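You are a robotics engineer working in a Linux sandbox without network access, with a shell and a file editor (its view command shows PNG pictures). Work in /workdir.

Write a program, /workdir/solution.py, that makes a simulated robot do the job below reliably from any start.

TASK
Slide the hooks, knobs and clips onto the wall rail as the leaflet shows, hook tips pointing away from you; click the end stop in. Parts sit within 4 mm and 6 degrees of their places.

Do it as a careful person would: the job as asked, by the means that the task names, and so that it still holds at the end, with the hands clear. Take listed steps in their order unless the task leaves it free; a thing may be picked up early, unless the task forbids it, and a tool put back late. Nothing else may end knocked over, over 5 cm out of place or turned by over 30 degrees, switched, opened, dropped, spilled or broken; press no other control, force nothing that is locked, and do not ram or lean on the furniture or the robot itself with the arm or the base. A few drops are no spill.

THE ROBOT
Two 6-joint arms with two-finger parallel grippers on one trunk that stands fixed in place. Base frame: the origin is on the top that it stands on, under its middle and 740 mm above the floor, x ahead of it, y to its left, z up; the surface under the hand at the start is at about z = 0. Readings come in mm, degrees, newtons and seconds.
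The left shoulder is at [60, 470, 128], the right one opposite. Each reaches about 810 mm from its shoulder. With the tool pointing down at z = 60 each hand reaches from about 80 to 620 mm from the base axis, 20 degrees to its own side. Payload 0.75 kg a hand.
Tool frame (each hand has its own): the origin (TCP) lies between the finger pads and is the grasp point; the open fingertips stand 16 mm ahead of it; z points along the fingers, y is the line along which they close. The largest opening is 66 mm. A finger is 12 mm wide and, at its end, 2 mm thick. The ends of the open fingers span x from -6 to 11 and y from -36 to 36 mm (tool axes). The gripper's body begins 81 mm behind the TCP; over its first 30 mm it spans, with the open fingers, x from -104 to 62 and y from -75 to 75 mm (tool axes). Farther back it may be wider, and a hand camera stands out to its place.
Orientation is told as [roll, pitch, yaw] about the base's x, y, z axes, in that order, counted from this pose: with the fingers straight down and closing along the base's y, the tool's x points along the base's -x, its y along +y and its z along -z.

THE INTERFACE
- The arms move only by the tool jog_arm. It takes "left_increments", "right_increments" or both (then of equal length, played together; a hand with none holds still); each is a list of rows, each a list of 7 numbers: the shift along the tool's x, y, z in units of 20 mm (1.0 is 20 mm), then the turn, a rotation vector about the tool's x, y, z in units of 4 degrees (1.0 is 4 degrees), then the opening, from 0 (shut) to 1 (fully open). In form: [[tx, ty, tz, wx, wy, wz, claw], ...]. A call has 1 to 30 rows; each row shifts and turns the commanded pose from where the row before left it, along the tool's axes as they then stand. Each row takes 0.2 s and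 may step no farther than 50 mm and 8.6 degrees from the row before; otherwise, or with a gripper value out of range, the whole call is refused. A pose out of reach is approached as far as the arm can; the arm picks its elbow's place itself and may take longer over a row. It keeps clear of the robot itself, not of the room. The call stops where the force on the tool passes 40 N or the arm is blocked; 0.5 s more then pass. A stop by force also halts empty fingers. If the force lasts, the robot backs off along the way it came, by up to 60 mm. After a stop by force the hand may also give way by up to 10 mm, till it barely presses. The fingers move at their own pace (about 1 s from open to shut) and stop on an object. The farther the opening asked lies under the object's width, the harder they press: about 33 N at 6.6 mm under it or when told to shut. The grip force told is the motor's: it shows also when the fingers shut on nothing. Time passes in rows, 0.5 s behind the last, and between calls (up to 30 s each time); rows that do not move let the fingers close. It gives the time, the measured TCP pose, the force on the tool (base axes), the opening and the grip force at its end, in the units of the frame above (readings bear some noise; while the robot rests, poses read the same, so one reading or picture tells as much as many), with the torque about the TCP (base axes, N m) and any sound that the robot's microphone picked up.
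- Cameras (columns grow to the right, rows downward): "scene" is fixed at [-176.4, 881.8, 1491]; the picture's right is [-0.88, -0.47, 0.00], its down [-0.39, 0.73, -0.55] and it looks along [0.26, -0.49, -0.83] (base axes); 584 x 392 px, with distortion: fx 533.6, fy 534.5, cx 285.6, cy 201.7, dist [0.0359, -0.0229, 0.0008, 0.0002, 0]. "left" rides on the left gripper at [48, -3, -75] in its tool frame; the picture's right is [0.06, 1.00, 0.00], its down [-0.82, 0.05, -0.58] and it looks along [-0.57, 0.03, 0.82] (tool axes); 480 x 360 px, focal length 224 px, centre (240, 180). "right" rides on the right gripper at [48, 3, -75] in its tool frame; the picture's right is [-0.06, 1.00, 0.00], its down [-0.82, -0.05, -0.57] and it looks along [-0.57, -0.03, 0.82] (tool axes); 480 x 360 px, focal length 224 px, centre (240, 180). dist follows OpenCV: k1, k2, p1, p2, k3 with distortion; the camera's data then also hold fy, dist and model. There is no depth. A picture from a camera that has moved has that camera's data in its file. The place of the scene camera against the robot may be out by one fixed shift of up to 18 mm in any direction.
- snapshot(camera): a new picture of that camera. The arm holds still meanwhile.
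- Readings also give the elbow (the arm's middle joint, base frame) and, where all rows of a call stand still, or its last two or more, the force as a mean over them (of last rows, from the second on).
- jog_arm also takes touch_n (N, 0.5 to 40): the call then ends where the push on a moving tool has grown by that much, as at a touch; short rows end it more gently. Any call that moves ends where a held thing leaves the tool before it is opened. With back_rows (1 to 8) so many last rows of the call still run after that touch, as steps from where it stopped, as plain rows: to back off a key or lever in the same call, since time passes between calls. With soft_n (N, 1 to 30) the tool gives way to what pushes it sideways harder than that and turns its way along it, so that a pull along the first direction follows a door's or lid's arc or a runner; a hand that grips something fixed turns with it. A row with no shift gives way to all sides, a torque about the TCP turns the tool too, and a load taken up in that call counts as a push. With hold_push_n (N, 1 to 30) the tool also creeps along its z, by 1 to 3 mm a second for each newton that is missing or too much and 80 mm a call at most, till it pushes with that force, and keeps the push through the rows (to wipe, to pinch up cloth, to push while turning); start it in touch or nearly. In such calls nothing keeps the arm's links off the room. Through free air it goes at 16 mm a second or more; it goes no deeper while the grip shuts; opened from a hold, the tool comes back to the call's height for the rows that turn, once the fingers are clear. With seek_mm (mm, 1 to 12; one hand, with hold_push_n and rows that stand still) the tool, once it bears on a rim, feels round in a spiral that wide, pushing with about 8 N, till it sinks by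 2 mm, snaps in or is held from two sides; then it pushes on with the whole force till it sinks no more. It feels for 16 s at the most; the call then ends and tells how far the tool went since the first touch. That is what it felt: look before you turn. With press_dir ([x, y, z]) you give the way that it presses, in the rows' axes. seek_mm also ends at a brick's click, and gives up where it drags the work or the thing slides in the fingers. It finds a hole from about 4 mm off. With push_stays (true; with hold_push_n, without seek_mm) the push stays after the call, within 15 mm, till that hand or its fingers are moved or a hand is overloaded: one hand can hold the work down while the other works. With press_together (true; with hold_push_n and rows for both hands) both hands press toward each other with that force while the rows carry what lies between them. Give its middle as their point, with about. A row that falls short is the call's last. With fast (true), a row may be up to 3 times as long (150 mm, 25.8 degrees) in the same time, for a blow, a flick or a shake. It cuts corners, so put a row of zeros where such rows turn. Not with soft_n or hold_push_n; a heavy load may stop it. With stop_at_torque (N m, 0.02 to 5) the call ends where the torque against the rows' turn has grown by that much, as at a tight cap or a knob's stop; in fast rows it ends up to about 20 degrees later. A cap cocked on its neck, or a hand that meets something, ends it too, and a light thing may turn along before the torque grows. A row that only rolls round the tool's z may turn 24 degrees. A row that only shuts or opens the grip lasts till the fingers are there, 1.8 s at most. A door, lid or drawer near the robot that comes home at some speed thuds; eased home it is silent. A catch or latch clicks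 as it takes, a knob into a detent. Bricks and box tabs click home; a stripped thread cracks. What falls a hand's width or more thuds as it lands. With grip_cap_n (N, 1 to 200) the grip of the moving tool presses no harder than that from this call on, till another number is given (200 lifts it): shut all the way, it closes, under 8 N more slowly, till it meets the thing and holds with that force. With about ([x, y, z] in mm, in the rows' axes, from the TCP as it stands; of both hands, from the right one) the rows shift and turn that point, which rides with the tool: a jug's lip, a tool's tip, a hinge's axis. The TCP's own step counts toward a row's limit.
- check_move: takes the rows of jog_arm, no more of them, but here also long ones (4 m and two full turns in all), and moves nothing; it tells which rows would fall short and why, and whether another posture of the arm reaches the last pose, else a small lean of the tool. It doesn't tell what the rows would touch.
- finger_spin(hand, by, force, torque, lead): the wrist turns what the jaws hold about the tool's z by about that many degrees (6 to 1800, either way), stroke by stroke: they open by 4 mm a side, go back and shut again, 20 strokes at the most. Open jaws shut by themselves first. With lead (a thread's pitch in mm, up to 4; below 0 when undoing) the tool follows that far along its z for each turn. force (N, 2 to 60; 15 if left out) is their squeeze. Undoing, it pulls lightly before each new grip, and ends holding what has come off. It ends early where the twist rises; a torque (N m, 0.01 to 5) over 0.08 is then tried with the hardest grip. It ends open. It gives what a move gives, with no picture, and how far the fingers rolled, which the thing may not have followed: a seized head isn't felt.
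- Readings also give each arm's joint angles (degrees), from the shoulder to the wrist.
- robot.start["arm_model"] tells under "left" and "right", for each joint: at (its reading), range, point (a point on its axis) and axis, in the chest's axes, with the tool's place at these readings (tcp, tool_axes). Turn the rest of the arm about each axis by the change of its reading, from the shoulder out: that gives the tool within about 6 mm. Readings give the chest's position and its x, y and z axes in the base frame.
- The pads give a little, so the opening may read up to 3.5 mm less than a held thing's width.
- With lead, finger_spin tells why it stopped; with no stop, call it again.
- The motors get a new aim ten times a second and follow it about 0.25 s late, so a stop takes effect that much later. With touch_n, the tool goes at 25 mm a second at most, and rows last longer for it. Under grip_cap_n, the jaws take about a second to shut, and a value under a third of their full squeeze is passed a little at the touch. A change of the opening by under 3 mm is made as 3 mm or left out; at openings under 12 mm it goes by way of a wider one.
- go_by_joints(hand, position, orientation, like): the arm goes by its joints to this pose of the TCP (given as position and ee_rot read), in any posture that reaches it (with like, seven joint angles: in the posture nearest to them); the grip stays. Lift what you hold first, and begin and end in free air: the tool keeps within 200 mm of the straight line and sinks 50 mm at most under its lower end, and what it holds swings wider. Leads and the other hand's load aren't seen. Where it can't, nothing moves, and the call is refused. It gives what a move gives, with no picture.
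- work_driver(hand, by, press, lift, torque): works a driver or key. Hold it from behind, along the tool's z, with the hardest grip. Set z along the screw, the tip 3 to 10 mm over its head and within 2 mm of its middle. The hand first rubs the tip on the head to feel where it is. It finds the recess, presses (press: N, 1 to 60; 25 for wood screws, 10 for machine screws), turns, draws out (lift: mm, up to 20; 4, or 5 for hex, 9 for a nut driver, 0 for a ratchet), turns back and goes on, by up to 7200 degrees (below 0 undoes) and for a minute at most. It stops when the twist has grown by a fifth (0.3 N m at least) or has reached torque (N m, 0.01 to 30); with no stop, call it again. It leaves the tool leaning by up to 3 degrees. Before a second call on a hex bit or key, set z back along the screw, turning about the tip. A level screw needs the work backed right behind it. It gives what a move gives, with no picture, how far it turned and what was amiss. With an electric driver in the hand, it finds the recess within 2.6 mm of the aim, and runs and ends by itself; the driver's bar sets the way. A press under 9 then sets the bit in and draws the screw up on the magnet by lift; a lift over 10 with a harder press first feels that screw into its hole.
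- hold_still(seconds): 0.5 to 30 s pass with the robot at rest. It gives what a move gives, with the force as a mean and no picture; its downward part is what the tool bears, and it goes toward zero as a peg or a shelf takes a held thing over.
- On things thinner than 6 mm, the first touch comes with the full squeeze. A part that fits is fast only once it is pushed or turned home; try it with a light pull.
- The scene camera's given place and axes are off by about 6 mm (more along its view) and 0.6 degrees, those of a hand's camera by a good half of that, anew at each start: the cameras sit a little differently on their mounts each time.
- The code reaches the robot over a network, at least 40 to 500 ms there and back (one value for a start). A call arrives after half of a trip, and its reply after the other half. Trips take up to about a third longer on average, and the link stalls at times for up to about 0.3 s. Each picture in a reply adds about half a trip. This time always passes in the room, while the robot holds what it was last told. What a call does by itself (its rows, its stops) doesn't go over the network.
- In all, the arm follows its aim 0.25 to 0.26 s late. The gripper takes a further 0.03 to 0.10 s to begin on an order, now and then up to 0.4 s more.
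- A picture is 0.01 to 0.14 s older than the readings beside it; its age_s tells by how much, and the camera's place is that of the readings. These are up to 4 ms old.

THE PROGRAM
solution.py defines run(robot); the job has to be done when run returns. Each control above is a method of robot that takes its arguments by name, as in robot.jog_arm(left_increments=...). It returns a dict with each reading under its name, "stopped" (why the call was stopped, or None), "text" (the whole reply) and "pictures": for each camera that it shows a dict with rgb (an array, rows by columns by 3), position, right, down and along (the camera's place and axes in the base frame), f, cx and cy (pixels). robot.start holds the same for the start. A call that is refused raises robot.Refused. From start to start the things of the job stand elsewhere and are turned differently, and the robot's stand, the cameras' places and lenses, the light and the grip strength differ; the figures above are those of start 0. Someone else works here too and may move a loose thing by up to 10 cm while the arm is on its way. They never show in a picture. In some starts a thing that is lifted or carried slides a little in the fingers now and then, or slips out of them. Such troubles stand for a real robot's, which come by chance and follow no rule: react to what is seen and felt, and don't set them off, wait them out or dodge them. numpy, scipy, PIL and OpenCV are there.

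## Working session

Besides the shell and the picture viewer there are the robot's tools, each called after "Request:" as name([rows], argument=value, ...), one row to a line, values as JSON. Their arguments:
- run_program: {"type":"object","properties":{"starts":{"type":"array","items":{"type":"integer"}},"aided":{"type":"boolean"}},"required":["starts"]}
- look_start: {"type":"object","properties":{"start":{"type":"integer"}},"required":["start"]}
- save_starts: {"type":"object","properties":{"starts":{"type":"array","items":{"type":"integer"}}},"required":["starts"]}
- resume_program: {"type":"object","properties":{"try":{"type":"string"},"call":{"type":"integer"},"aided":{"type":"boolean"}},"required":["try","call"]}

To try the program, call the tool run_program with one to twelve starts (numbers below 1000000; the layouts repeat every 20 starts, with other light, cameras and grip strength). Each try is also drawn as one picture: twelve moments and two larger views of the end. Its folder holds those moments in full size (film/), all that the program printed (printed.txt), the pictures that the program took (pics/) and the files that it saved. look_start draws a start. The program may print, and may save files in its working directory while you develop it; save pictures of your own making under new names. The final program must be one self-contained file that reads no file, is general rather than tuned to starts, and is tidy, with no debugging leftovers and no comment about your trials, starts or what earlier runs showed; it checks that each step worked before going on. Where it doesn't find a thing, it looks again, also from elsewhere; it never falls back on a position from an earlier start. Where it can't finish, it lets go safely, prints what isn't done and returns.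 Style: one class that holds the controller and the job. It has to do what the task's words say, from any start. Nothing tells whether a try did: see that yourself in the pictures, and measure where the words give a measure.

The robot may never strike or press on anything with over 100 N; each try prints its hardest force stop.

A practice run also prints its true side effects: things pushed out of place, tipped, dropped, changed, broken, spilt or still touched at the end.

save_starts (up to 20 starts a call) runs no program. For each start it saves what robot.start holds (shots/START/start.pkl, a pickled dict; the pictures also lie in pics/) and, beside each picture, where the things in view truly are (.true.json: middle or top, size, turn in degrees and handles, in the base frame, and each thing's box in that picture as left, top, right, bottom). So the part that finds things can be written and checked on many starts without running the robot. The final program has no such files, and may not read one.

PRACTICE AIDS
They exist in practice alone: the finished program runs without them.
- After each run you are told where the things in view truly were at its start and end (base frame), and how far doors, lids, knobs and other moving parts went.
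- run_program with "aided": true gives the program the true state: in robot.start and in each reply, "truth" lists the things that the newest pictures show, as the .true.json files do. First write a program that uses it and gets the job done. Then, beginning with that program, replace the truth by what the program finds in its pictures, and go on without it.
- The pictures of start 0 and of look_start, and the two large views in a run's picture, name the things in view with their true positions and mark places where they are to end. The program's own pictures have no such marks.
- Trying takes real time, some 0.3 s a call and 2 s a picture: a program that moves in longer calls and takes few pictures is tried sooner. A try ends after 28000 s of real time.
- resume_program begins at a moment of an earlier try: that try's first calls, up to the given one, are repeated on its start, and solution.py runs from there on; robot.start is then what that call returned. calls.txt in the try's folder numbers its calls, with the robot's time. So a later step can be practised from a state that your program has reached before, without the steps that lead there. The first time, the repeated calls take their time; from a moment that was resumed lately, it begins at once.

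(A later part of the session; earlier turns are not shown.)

```bash
cd /workdir; ls; ls dev runs; cat dev/ex.py; cat dev/kin.py
```

```text
dev
m0.png
m1.png
pics
runs
shots
solution.py
start0
z.png
z1.png
dev:
__pycache__
an1.py
an2.py
b1.pk
bundle1.py
ex.py
kin.py
show.py
vis.py
zoom.py

runs:
002_start0
003_start0
004_start0
005_start0
005_start3
007_start0
008_start0
import numpy as np, time, os, pickle
from scipy.spatial.transform import Rotation as Rot
R0=np.diag([-1.,1,-1])
def rpy(r): return Rot.from_euler('xyz',r,degrees=True).as_matrix()@R0
class C:
    def __init__(s,robot):
        s.r=robot; s.o=robot.start; s.n=0
        s.p={h:np.array(s.o[h+'_position'],float) for h in('left','right')}
        s.R={h:rpy(s.o[h+'_ee_rot']) for h in('left','right')}
        s.g={'left':1.,'right':1.}
    def go(s,h,p,r=None,g=None,step=25,hold=0,quiet=False,**k):
        p=np.array(p,float); R=s.R[h] if r is None else rpy(r)
        if g is not None: s.g[h]=g
        rv=Rot.from_matrix(s.R[h].T@R).as_rotvec(degrees=True)
        n=int(max(1,np.ceil(np.linalg.norm(p-s.p[h])/step),np.ceil(np.linalg.norm(rv)/6)))
        rows=[];Rc=s.R[h];d=(p-s.p[h])/n
        for i in range(n):
            rows.append([*(Rc.T@d/20),*(rv/n/4),s.g[h]]); Rc=Rc@Rot.from_rotvec(rv/n,degrees=True).as_matrix()
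        rows+=[[0]*6+[s.g[h]]]*hold
        for i in range(0,len(rows),30):
            o=s.o=s.r.jog_arm(**{h+'_increments':[[float(v) for v in r] for r in rows[i:i+30]]},**k)
        s.p[h]=p;s.R[h]=R
        if not quiet: print(h,'cmd',p,r,'->',o[h+'_position'],o[h+'_ee_rot'],o[h+'_force'],o[h+'_opening'],o['stopped'],'t',o['clock'])
        return o
    def snap(s,h,name):
        o=s.r.snapshot(camera=h)
        d={k:v for k,v in s.o.items() if k not in('pictures',)}
        d['pic']=o['pictures'][h]; d['truth']=o.get('truth'); d['hand']=h
        pickle.dump(d,open(f'{name}.pkl','wb'))
        return o
import numpy as np
from scipy.spatial.transform import Rotation as Rot
R0=np.diag([-1.,1,-1])
def rpy(r): return Rot.from_euler('xyz',r,degrees=True).as_matrix()@R0
IDX=[0,1,3,4,5,6]
class Kin:
    def __init__(s,start,h):
        m=start['arm_model'][h]; c=np.array(start['chest position'])
        s.at=np.array(m['at'])[IDX]; s.pt=np.array(m['point'])[IDX]+[0,0,128.]; s.ax=np.array(m['axis'])[IDX]
        s.ax/=np.linalg.norm(s.ax,axis=1)[:,None]
        s.rng=np.array(m['range'])[IDX]
        s.p=np.array(m['tcp'])+[0,0,128.]; s.R=Rot.from_matrix(np.array(m['tool_axes']).T).as_matrix()
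    def fk(s,q,jac=False):
        R=np.eye(3);t=np.zeros(3);A=[];P=[]
        for i in range(6):
            A.append(R@s.ax[i]);P.append(R@s.pt[i]+t)
            Q=Rot.from_rotvec(s.ax[i]*np.radians(q[i]-s.at[i])).as_matrix()
            t=t+R@(s.pt[i]-Q@s.pt[i]);R=R@Q
        p=R@s.p+t;R=R@s.R
        if not jac: return p,R
        A=np.array(A);P=np.array(P)
        return p,R,np.vstack([np.cross(A,p-P).T,A.T])
    def ik(s,p,R,q):
        q=np.array(q,float)
        for it in range(60):
            a,B,J=s.fk(q,True)
            e=np.r_[p-a,200*Rot.from_matrix(R@B.T).as_rotvec()]
            if np.linalg.norm(e)<1e-3: break
            J[3:]*=200
            d=np.degrees(np.linalg.solve(J.T@J+25*np.eye(6),J.T@e))
            q=np.clip(q+d*min(1,20/np.abs(d).max()),s.rng[:,0],s.rng[:,1])
        return q,np.linalg.norm(e)
```

```bash
cd /workdir; cat dev/vis.py; cat dev/bundle1.py; cat dev/show.py dev/zoom.py; cat solution.py
```

```text
import numpy as np, cv2, pickle
from scipy.spatial.transform import Rotation as Rot
from scipy.ndimage import map_coordinates
def frame(R=np.eye(3),p=(0,0,0)):
    T=np.eye(4);T[:3,:3]=R;T[:3,3]=p;return T
def twist(v): return frame(Rot.from_rotvec(v[3:]).as_matrix(),v[:3])
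inv=np.linalg.inv
def ap(T,X): return X@T[:3,:3].T+T[:3,3]
def camT(pic): return frame(Rot.from_matrix(np.array([pic['right'],pic['down'],pic['along']]).T).as_matrix(),pic['position'])
F=224.2;CC=np.array([239.5,179.5])
def proj(Xc): return F*Xc[...,:2]/Xc[...,2:]+CC
def box(x0,x1,y0,y1,z0,z1): return np.array([[x,y,z] for x in(x0,x1) for y in(y0,y1) for z in(z0,z1)],float)
def disc(c,r,u=(1,0,0),v=(0,1,0),n=20):
    a=np.arange(n)*2*np.pi/n
    return np.array(c,float)+r*(np.cos(a)[:,None]*np.array(u)+np.sin(a)[:,None]*np.array(v))
def outline(solids,T,step=4,others=()):
    """returns (solid idx, i, j, t), uv, normal"""
    hulls=[]
    for k,S in enumerate(solids):
        Xc=ap(T,S)
        if Xc[:,2].min()<8: continue
        uv=proj(Xc); idx=cv2.convexHull(uv.astype(np.float32),returnPoints=False)[:,0]
        if len(idx)>=3: hulls.append((k,idx,uv[idx],Xc[idx,2]))
    rec=[];UV=[];N=[]
    for k,idx,h,z in hulls:
        d=np.roll(h,-1,0)-h;L=np.linalg.norm(d,axis=1);n=np.c_[d[:,1],-d[:,0]]/np.maximum(L,1e-6)[:,None]
        cum=np.r_[0,np.cumsum(L)];s=np.arange(step/2,cum[-1],step);e=np.searchsorted(cum,s,'right')-1
        a=(s-cum[e])/L[e];e2=(e+1)%len(idx)
        t=a*z[e]/(a*z[e]+(1-a)*z[e2])
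        uv=h[e]+a[:,None]*d[e]
        ok=(uv[:,0]>3)&(uv[:,0]<476)&(uv[:,1]>3)&(uv[:,1]<356)
        rec.append(np.c_[np.full(len(e),k),idx[e],idx[e2],t][ok]);UV.append(uv[ok]);N.append(n[e][ok])
    if not rec: return np.zeros((0,4)),np.zeros((0,2)),np.zeros((0,2))
    rec=np.vstack(rec);UV=np.vstack(UV);N=np.vstack(N)
    m=np.zeros((720,960),np.uint8)
    for k,idx,h,z in hulls: cv2.fillConvexPoly(m,np.round((h*2+.5)*16).astype(np.int32),1,shift=4)
    ok=np.ones(len(UV),bool)
    for dd in(1.2,2.5):
        q=np.round((UV+dd*N)*2+.5).astype(int);ok&=m[q[:,1],q[:,0]]==0
    return rec[ok],UV[ok],N[ok]
def pts(solids,rec):
    off=np.r_[0,np.cumsum([len(s) for s in solids])];A=np.vstack(solids);k=rec[:,0].astype(int)
    return A[off[k]+rec[:,1].astype(int)]*(1-rec[:,3:])+A[off[k]+rec[:,2].astype(int)]*rec[:,3:]
class Img:
    def __init__(s,rgb):
        s.rgb=rgb; s.f=rgb.astype(np.float32); b=cv2.GaussianBlur(s.f,(0,0),.7)+3
        R,G,B=b[...,0],b[...,1],b[...,2]
        w=(G/R>.6)&(G/R<.97)&(B/G>.45)&(B/G<.85)&(R>60)
        wood=np.median(b[w],0) if w.sum()>3000 else np.array([200,160,105.])
        s.wood=wood
        u=np.log(G/R)-np.log(wood[1]/wood[0]);v=np.log(B/G)-np.log(wood[2]/wood[1]);l=np.log(b.sum(2)/wood.sum())
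        s.u,s.v,s.l=u,v,l
        s.m=dict(red=(u<-.45)&(l>-2),yellow=(v<-.45)&(u>-.3)&(l>-2),blue=(u>.45)&(v>.65),white=(u+v>.36)&(u<.36)&(l>-.6),
          wood=(abs(u)<.13)&(abs(v)<.22)&(l>-1.1),brown=(u<-.1)&(u>-.45)&(v>-.35)&(l>-1.6),dark=(l<-.8)&(u>-.05)&(v>.08)&(u+v<1.05),green=(u>.3)&(v<.6)&(l>-1.2))
        s.m['hole']=~s.m['white']
    def find(s,cls,uv,n,rng,out=None):
        d=np.arange(-rng-3,rng+3.01,.5)
        P=(uv[:,None]+d[None,:,None]*n[:,None]).astype(np.float32)
        rm=lambda im:cv2.remap(im,P[...,0],P[...,1],cv2.INTER_LINEAR,borderMode=cv2.BORDER_REPLICATE)
        m=rm(s.m[cls].astype(np.float32));col=rm(s.f)
        o=1-m if out is None else rm(np.any([s.m[k] for k in out],0).astype(np.float32))
        K=len(d);c=np.arange(6,K-6)
        sc=np.minimum(np.mean([m[:,c-k] for k in(1,2,3,4,5)],0),np.mean([o[:,c+k] for k in(1,2,3,4,5)],0))
        j=np.argmax(sc-.2*np.abs(d[c])/(rng+1),1);r=np.arange(len(uv));ok=sc[r,j]>.6;j=c[j]
        w=col[r[:,None],j[:,None]+np.arange(-5,6)]
        a=w[:,:2].mean(1);b=w[:,-2:].mean(1);dv=a-b
        fr=np.clip(np.einsum('nkc,nc->nk',w-b[:,None],dv)/((dv**2).sum(1)[:,None]+1e-6),0,1)
        off=d[j]-2.75+.5*fr.sum(1)
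        return off,ok&((dv**2).sum(1)>150)
def jacobian(Xc,n):
    z=Xc[:,2];g=np.c_[n[:,0]/z,n[:,1]/z,-(n[:,0]*Xc[:,0]+n[:,1]*Xc[:,1])/z**2]*F
    return g
def draw(im,uvs,s=2):
    o=cv2.resize(np.ascontiguousarray(im[:,:,::-1]),None,fx=s,fy=s,interpolation=cv2.INTER_CUBIC)
    for uv,c in uvs:
        for p in uv: cv2.circle(o,tuple(np.round((p+.5)*s-.5).astype(int)),1 if s>2 else 0,c,-1)
    return o
def classes(I):
    o=np.zeros((360,480,3),np.uint8)+60
    for k,c in dict(wood=(100,160,200),brown=(20,70,130),green=(0,150,0),dark=(0,0,0),white=(255,255,255),red=(0,0,255),yellow=(0,255,255),blue=(255,0,0)).items(): o[I.m[k]]=c
    return o
import sys;sys.path.insert(0,'/workdir/dev')
from vis import *
import glob
from scipy.optimize import least_squares
np.set_printoptions(precision=2,suppress=True,linewidth=200)
D=dict(tp=5,hy=25,hr=4,wall=6,bz=-21,e0=-13,e1=-.5,ew=12,eh=4.5,s0=17.5,s1=30,sh=6,a0=150,a1=190,b0=280,b1=320,c0=340.5,c1=352,cw=30,ch=12,y1=52,zh=14)
def models(d):
    rail=[box(-17,17,0,340,0,d['tp']),box(-17,17,340-d['wall'],340,0,19),np.vstack([box(-10,10,d['y1']+10,335,10,d['zh']),box(-7,7,d['y1'],d['y1']+1,11.5,12.5)])]
    blocks=[box(-d['ew'],d['ew'],d['e0'],d['e1'],0,d['eh']),box(-d['cw'],d['cw'],d['c0'],d['c1'],0,d['ch'])]
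    for s in(-1,1):
        for k in'ab': blocks.append(box(s*d['s0'],s*d['s1'],d[k+'0'],d[k+'1'],0,d['sh']))
    return dict(rail=rail,hole=[disc((0,d['hy'],d['tp']),d['hr'])],board=[box(-155,155,-200,540,d['bz'],0)],blocks=blocks)
CL=dict(rail=('white',['wood','brown']),hole=('hole',['white']),board=('wood',['green']),blocks=('brown',['wood']))
def match(I,M,T,rng,names):
    out=[]
    for k in names:
        rec,uv,n=outline(M[k],T,step=dict(board=10,hole=2).get(k,4))
        if not len(uv): continue
        off,ok=I.find(CL[k][0],uv,n,rng,CL[k][1])
        out.append((k,rec[ok],uv[ok]+off[ok,None]*n[ok],n[ok]))
    return out
def refine(I,M,T,rngs,names):
    T0=T.copy()
    for rng in rngs:
        ms=match(I,M,T,rng,names)
        X=np.vstack([pts(M[k],r) for k,r,_,_ in ms]);uv=np.vstack([m[2] for m in ms]);n=np.vstack([m[3] for m in ms])
        for it in range(4):
            Xc=ap(T,X);r=((proj(Xc)-uv)*n).sum(1);g=jacobian(Xc,n);J=np.c_[g,np.cross(Xc,g)]
            w=1/(1+(r/max(.5,rng/5))**2)
            H=J.T@(J*w[:,None])+np.diag([.01]*3+[100]*3)
            T=twist(-np.linalg.solve(H,J.T@(w*r)))@T
    return T,r
if __name__=='__main__':
    files=[f'runs/005_start0/a{i:02d}.pkl' for i in range(0,24,4)]+[f'runs/005_start3/a{i:02d}.pkl' for i in range(1,24,6)]+[f'runs/004_start0/{n}.pkl' for n in('rail1','rail2','rail3')]+[f'runs/003_start0/{n}.pkl' for n in('end1','end2','leaf1','leaf3','clip0')]
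    V=[]
    for f in files:
        d=pickle.load(open(f,'rb'));I=Img(d['pic']['rgb'])
        c=[t for t in d['truth'] if t['name']=='wall rail'][0]['centre']
        T=inv(camT(d['pic']))@frame(p=(c[0],c[1]-170,21))
        T,r=refine(I,models(D),T,[30,20,12,8,4,3],['rail','board'])
        print(f,len(r),np.median(abs(r)));V.append([I,T])
    keys=list(D)
    for rng in(10,6,4,2,2):
        M=models(D);ms=[match(I,M,T,rng,list(CL)) for I,T in V]
        def res(x):
            M=models(dict(zip(keys,x[:len(keys)])));o=[(x[:len(keys)]-x0)*.05]
            for i,(v,mm) in enumerate(zip(V,ms)):
                T=twist(x[len(keys)+6*i:][:6]*[1,1,1,.01,.01,.01])@v[1]
                for k,rec,uv,n in mm: o.append(((proj(ap(T,pts(M[k],rec)))-uv)*n).sum(1))
            return np.concatenate(o)
        x0=np.array([D[k] for k in keys],float)
        s=least_squares(res,np.r_[x0,np.zeros(6*len(V))],loss='soft_l1',f_scale=max(.3,rng/8),max_nfev=8)
        D.update(zip(keys,s.x))
        for i,v in enumerate(V): v[1]=twist(s.x[len(keys)+6*i:][:6]*[1,1,1,.01,.01,.01])@v[1]
        print(np.median(abs(s.fun)),{k:round(float(v),1) for k,v in D.items()})
    M=models(D);ims=[]
    for i in(0,7,10,12,13,14):
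        I,T=V[i]
        ims.append(draw(I.rgb,[(outline(M[k],T,step=3)[1],(255,0,0)) for k in M]+[(m[2],(0,255,0)) for m in ms[i]]))
    cv2.imwrite('z.png',np.vstack([np.hstack(ims[r*2:r*2+2]) for r in range(3)]))
    pickle.dump((files,[v[1] for v in V],D),open('dev/b1.pk','wb'))
import sys,pickle,cv2,numpy as np
def show(files,cols=2,s=2,rot=True,out='/workdir/z.png'):
    ims=[]
    for f in files:
        im=pickle.load(open(f,'rb'))['pic']['rgb'][:,:,::-1] if f.endswith('pkl') else cv2.imread(f)
        im=np.ascontiguousarray(im[::-1,::-1] if rot else im)
        im=cv2.resize(im,(int(480*s),int(360*s)),interpolation=cv2.INTER_CUBIC)
        cv2.putText(im,f.split('/')[-1],(5,20),0,0.6,(0,255,255),2); ims.append(im)
    while len(ims)%cols: ims.append(ims[0]*0)
    cv2.imwrite(out,np.vstack([np.hstack(ims[i:i+cols]) for i in range(0,len(ims),cols)]))
if __name__=='__main__':
    show(sys.argv[3:],int(sys.argv[1]),float(sys.argv[2]))
import sys,pickle,cv2,numpy as np
# zoom.py out scale file x0 y0 x1 y1 [file ...]  (unrotated pixel coords with ticks)
def crop(f,x0,y0,x1,y1,s):
    im=pickle.load(open(f,'rb'))['pic']['rgb'][:,:,::-1] if f.endswith('pkl') else cv2.imread(f)
    c=cv2.resize(np.ascontiguousarray(im[y0:y1,x0:x1]),None,fx=s,fy=s,interpolation=cv2.INTER_CUBIC)
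    for x in range((x0+9)//10*10,x1,10):
        cv2.line(c,((x-x0)*s,0),((x-x0)*s,6),(0,255,0),1)
        if x%20==0: cv2.putText(c,str(x),((x-x0)*s-12,18),0,0.4,(0,255,0),1)
    for y in range((y0+9)//10*10,y1,10):
        cv2.line(c,(0,(y-y0)*s),(6,(y-y0)*s),(0,255,0),1)
        if y%20==0: cv2.putText(c,str(y),(8,(y-y0)*s+4),0,0.4,(0,255,0),1)
    return c
s=int(sys.argv[1]);a=sys.argv[2:]
cs=[crop(a[i],*map(int,a[i+1:i+5]),s) for i in range(0,len(a),5)]
H=max(c.shape[0] for c in cs)
cv2.imwrite('/workdir/z.png',np.hstack([np.pad(c,((0,H-c.shape[0]),(0,4),(0,0))) for c in cs]))
import sys; sys.path.insert(0,'/workdir/dev')
from ex import *
from kin import *
np.set_printoptions(precision=2,suppress=True,linewidth=220)
def run(robot):
    c=C(robot); h='right'
    K=Kin(robot.start,h)
    c.go(h,[290,-80,150],[0,0,0])
    c.go(h,[290,-80,150],[0,0,90],g=0.3)
    c.go(h,[290,-80,90],[0,0,90])
    for i in range(3): c.go(h,[290,-80,90],[0,0,90],hold=5)
    o=robot.hold_still(seconds=5); print(o['right_position'],o['right_force'])
    c.go(h,[290,-80,130],[0,0,90])
    for i in range(3): c.go(h,[290,-80,130],[0,0,90],hold=5)
    print('contact')
    for z in (50,40,35,30,25,20,15,10,5): c.go(h,[290,-80,z],[0,0,90])
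    c.go(h,[290,-80,5],[0,0,90],hold=8)
    c.go(h,[290,-80,5],[0,0,90],hold=8)
    for z in (15,25,35,45,55,60): c.go(h,[290,-80,z],[0,0,90])
    print('touch')
    o=c.go(h,[290,-80,0],[0,0,90],step=4,touch_n=3); print(o['text'])
    c.go(h,[290,-80,0],[0,0,90],hold=3)
    c.go(h,[290,-80,40],[0,0,90])
    o=robot.go_by_joints(hand=h,position=[290,-80,110],orientation=[0,0,90]);print(o['right_position'],o['right_ee_rot'],o['clock'])
    c.p[h]=np.array([290,-80,110.])
    c.go(h,[290,-80,110],[0,0,90])
    c.go(h,[290,-80,80],[0,0,90])
    c.go(h,[290,-80,110],[0,0,90])
    q0,_=K.ik(np.array([340,-80,100.]),rpy([0,0,90]),[50,30,60,0,90,-40])
    for j in (0,2,3,4):
        E=[]
        for d in np.arange(0,2.05,.1):
            q=q0.copy();q[j]+=d
            p,R=K.fk(q)
            o=c.go(h,p,Rot.from_matrix(R@R0).as_euler('xyz',degrees=True),quiet=True)
            qm,_=K.ik(np.array(o[h+'_position']),rpy(o[h+'_ee_rot']),q);E.append(qm-q0)
        print(j);print(np.array(E).T)
```

View /workdir/start0/pics/000_scene.png

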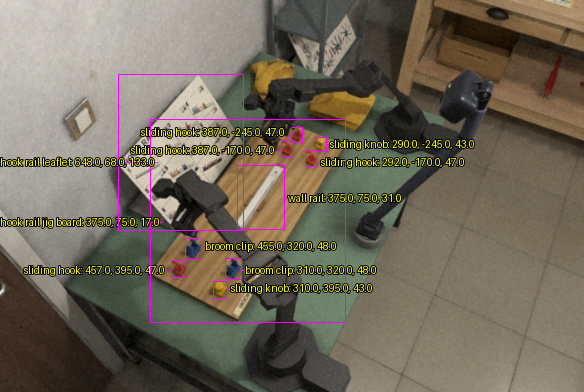

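```bash
cd /workdir; ls runs/004_start0 runs/003_start0 runs/007_start0; python dev/show.py 2 2 runs/004_start0/leaf1.pkl runs/004_start0/leaf2.pkl runs/003_start0/leaf1.pkl runs/003_start0/leaf3.pkl
```

```text
runs/003_start0:
calls.txt
clip0.pkl
clip1.pkl
clip2.pkl
clip3.pkl
clip4.pkl
end1.pkl
end2.pkl
film
film.png
hook1.pkl
hook2.pkl
hook3.pkl
hook4.pkl
knob1.pkl
knob2.pkl
leaf1.pkl
leaf2.pkl
leaf3.pkl
leaf4.pkl
pics
printed.txt
rail1.pkl
rail2.pkl
rail3.pkl
solution.py
stop1.pkl
stop2.pkl

runs/004_start0:
calls.txt
film
film.png
hook1.pkl
hook2.pkl
hook3.pkl
hook4.pkl
knob1.pkl
knob2.pkl
leaf1.pkl
leaf2.pkl
pics
printed.txt
rail1.pkl
rail2.pkl
rail3.pkl
solution.py
stop1.pkl
stop2.pkl
stop3.pkl
stop4.pkl
stop5.pkl

runs/007_start0:
calls.txt
f1.pkl
f2.pkl
f3.pkl
f4.pkl
film
film.png
g0.pkl
g1.pkl
h1.pkl
h2.pkl
h3.pkl
h4.pkl
pics
printed.txt
solution.py
```

View /workdir/z.png

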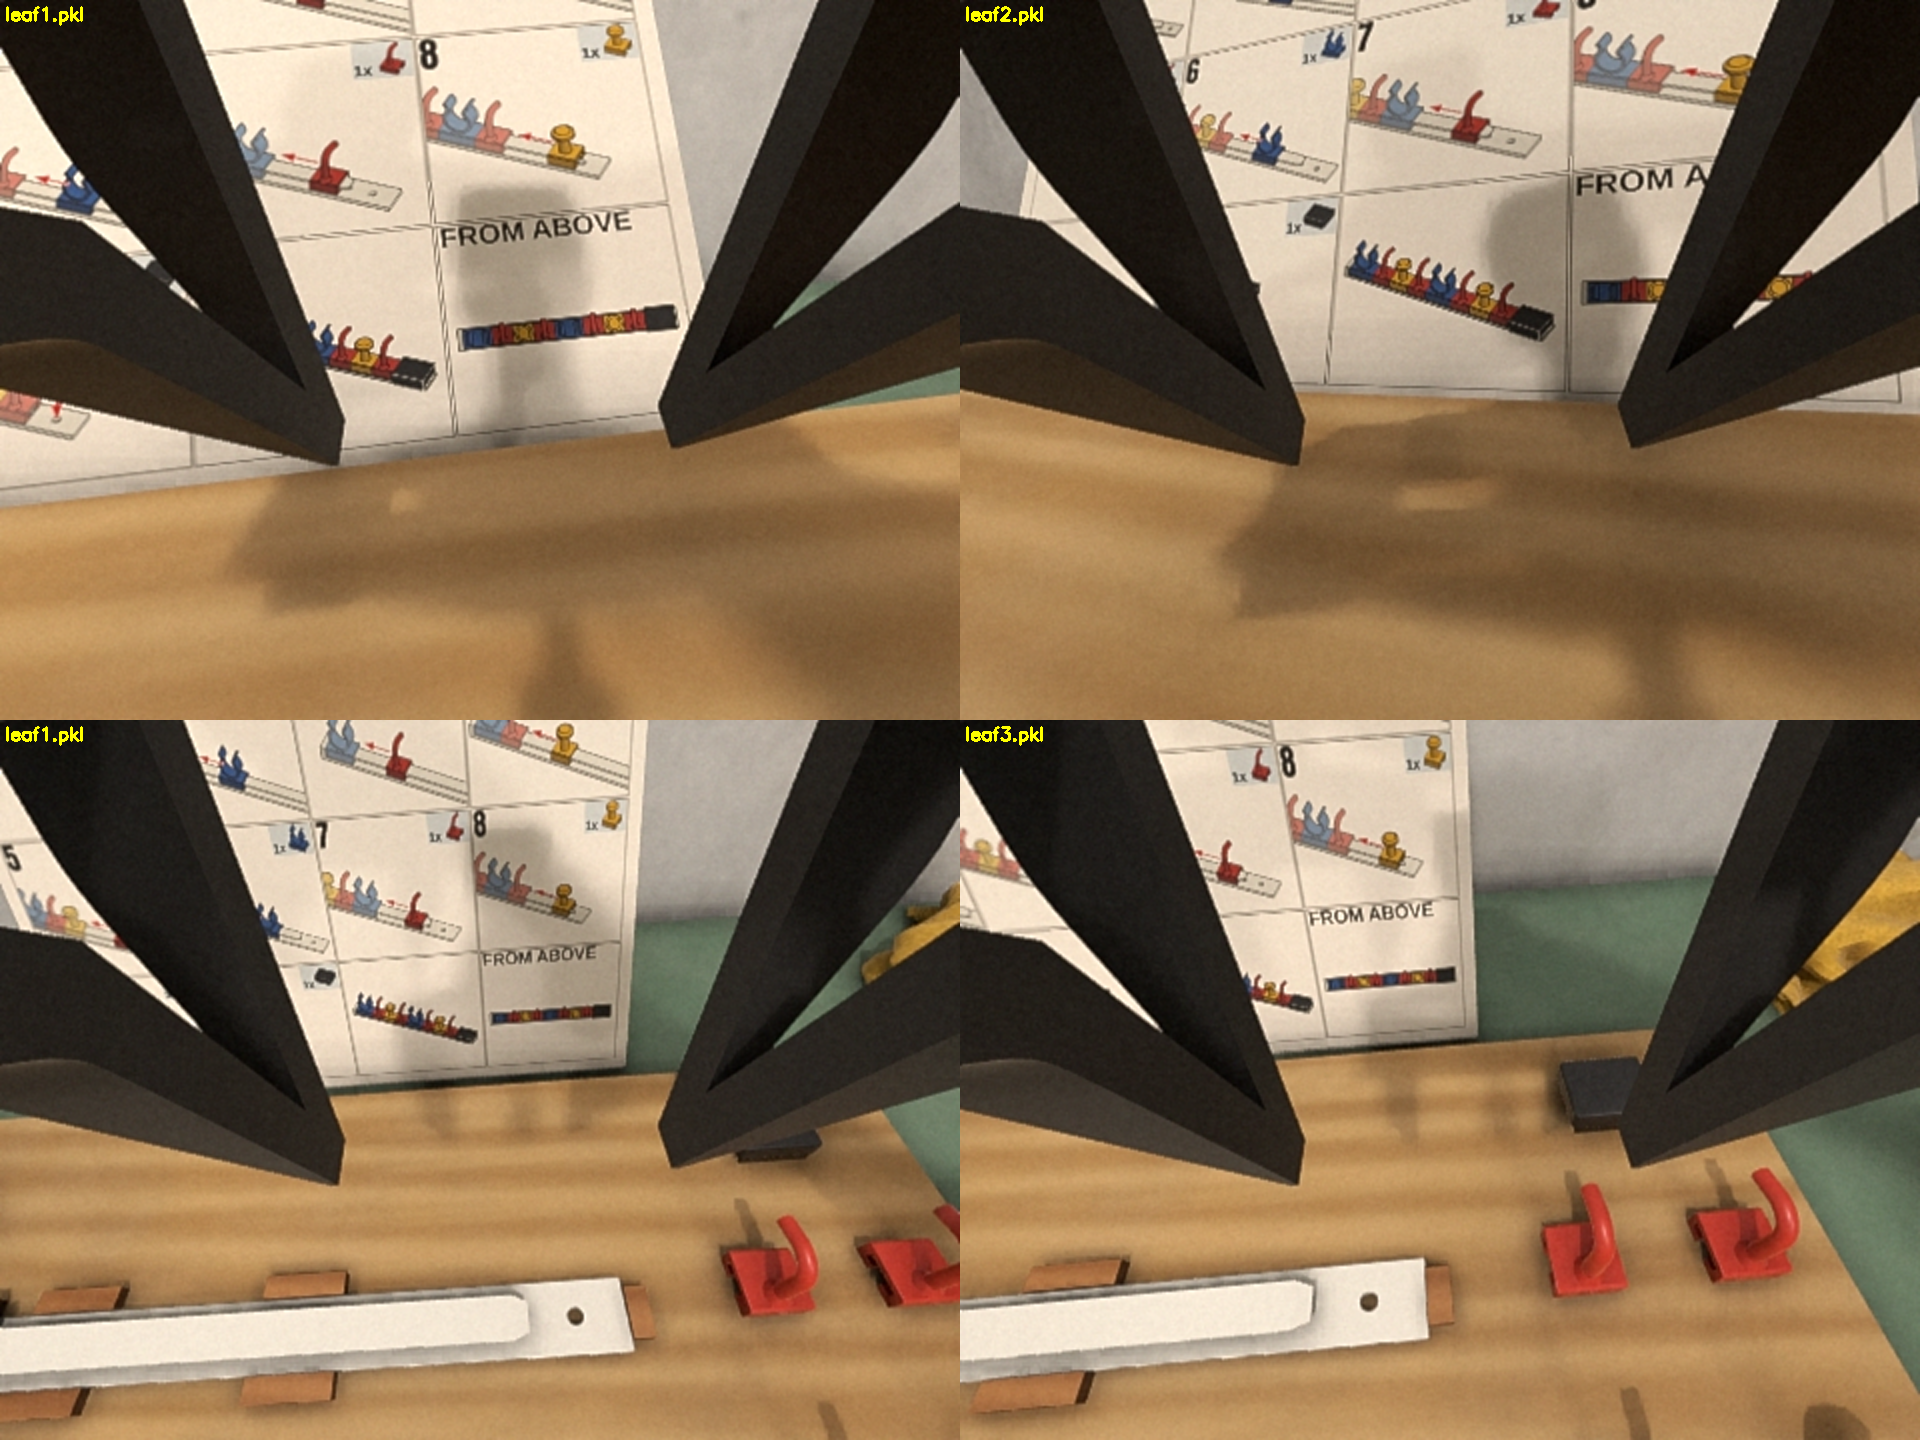

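```bash
cd /workdir; python dev/show.py 4 1 runs/004_start0/{hook1,hook2,hook3,hook4,knob1,knob2,stop1,stop2,stop3,stop4,stop5}.pkl runs/003_start0/{clip0,clip1,clip2,clip3,clip4}.pkl; cp z.png z1.png;  python dev/show.py 4 1 runs/007_start0/{f1,f2,f3,f4,g0,g1,h1,h2,h3,h4}.pkl runs/003_start0/{end1,end2}.pkl runs/005_start0/a{00,05,10,15}.pkl
```

```text
(no output)
```

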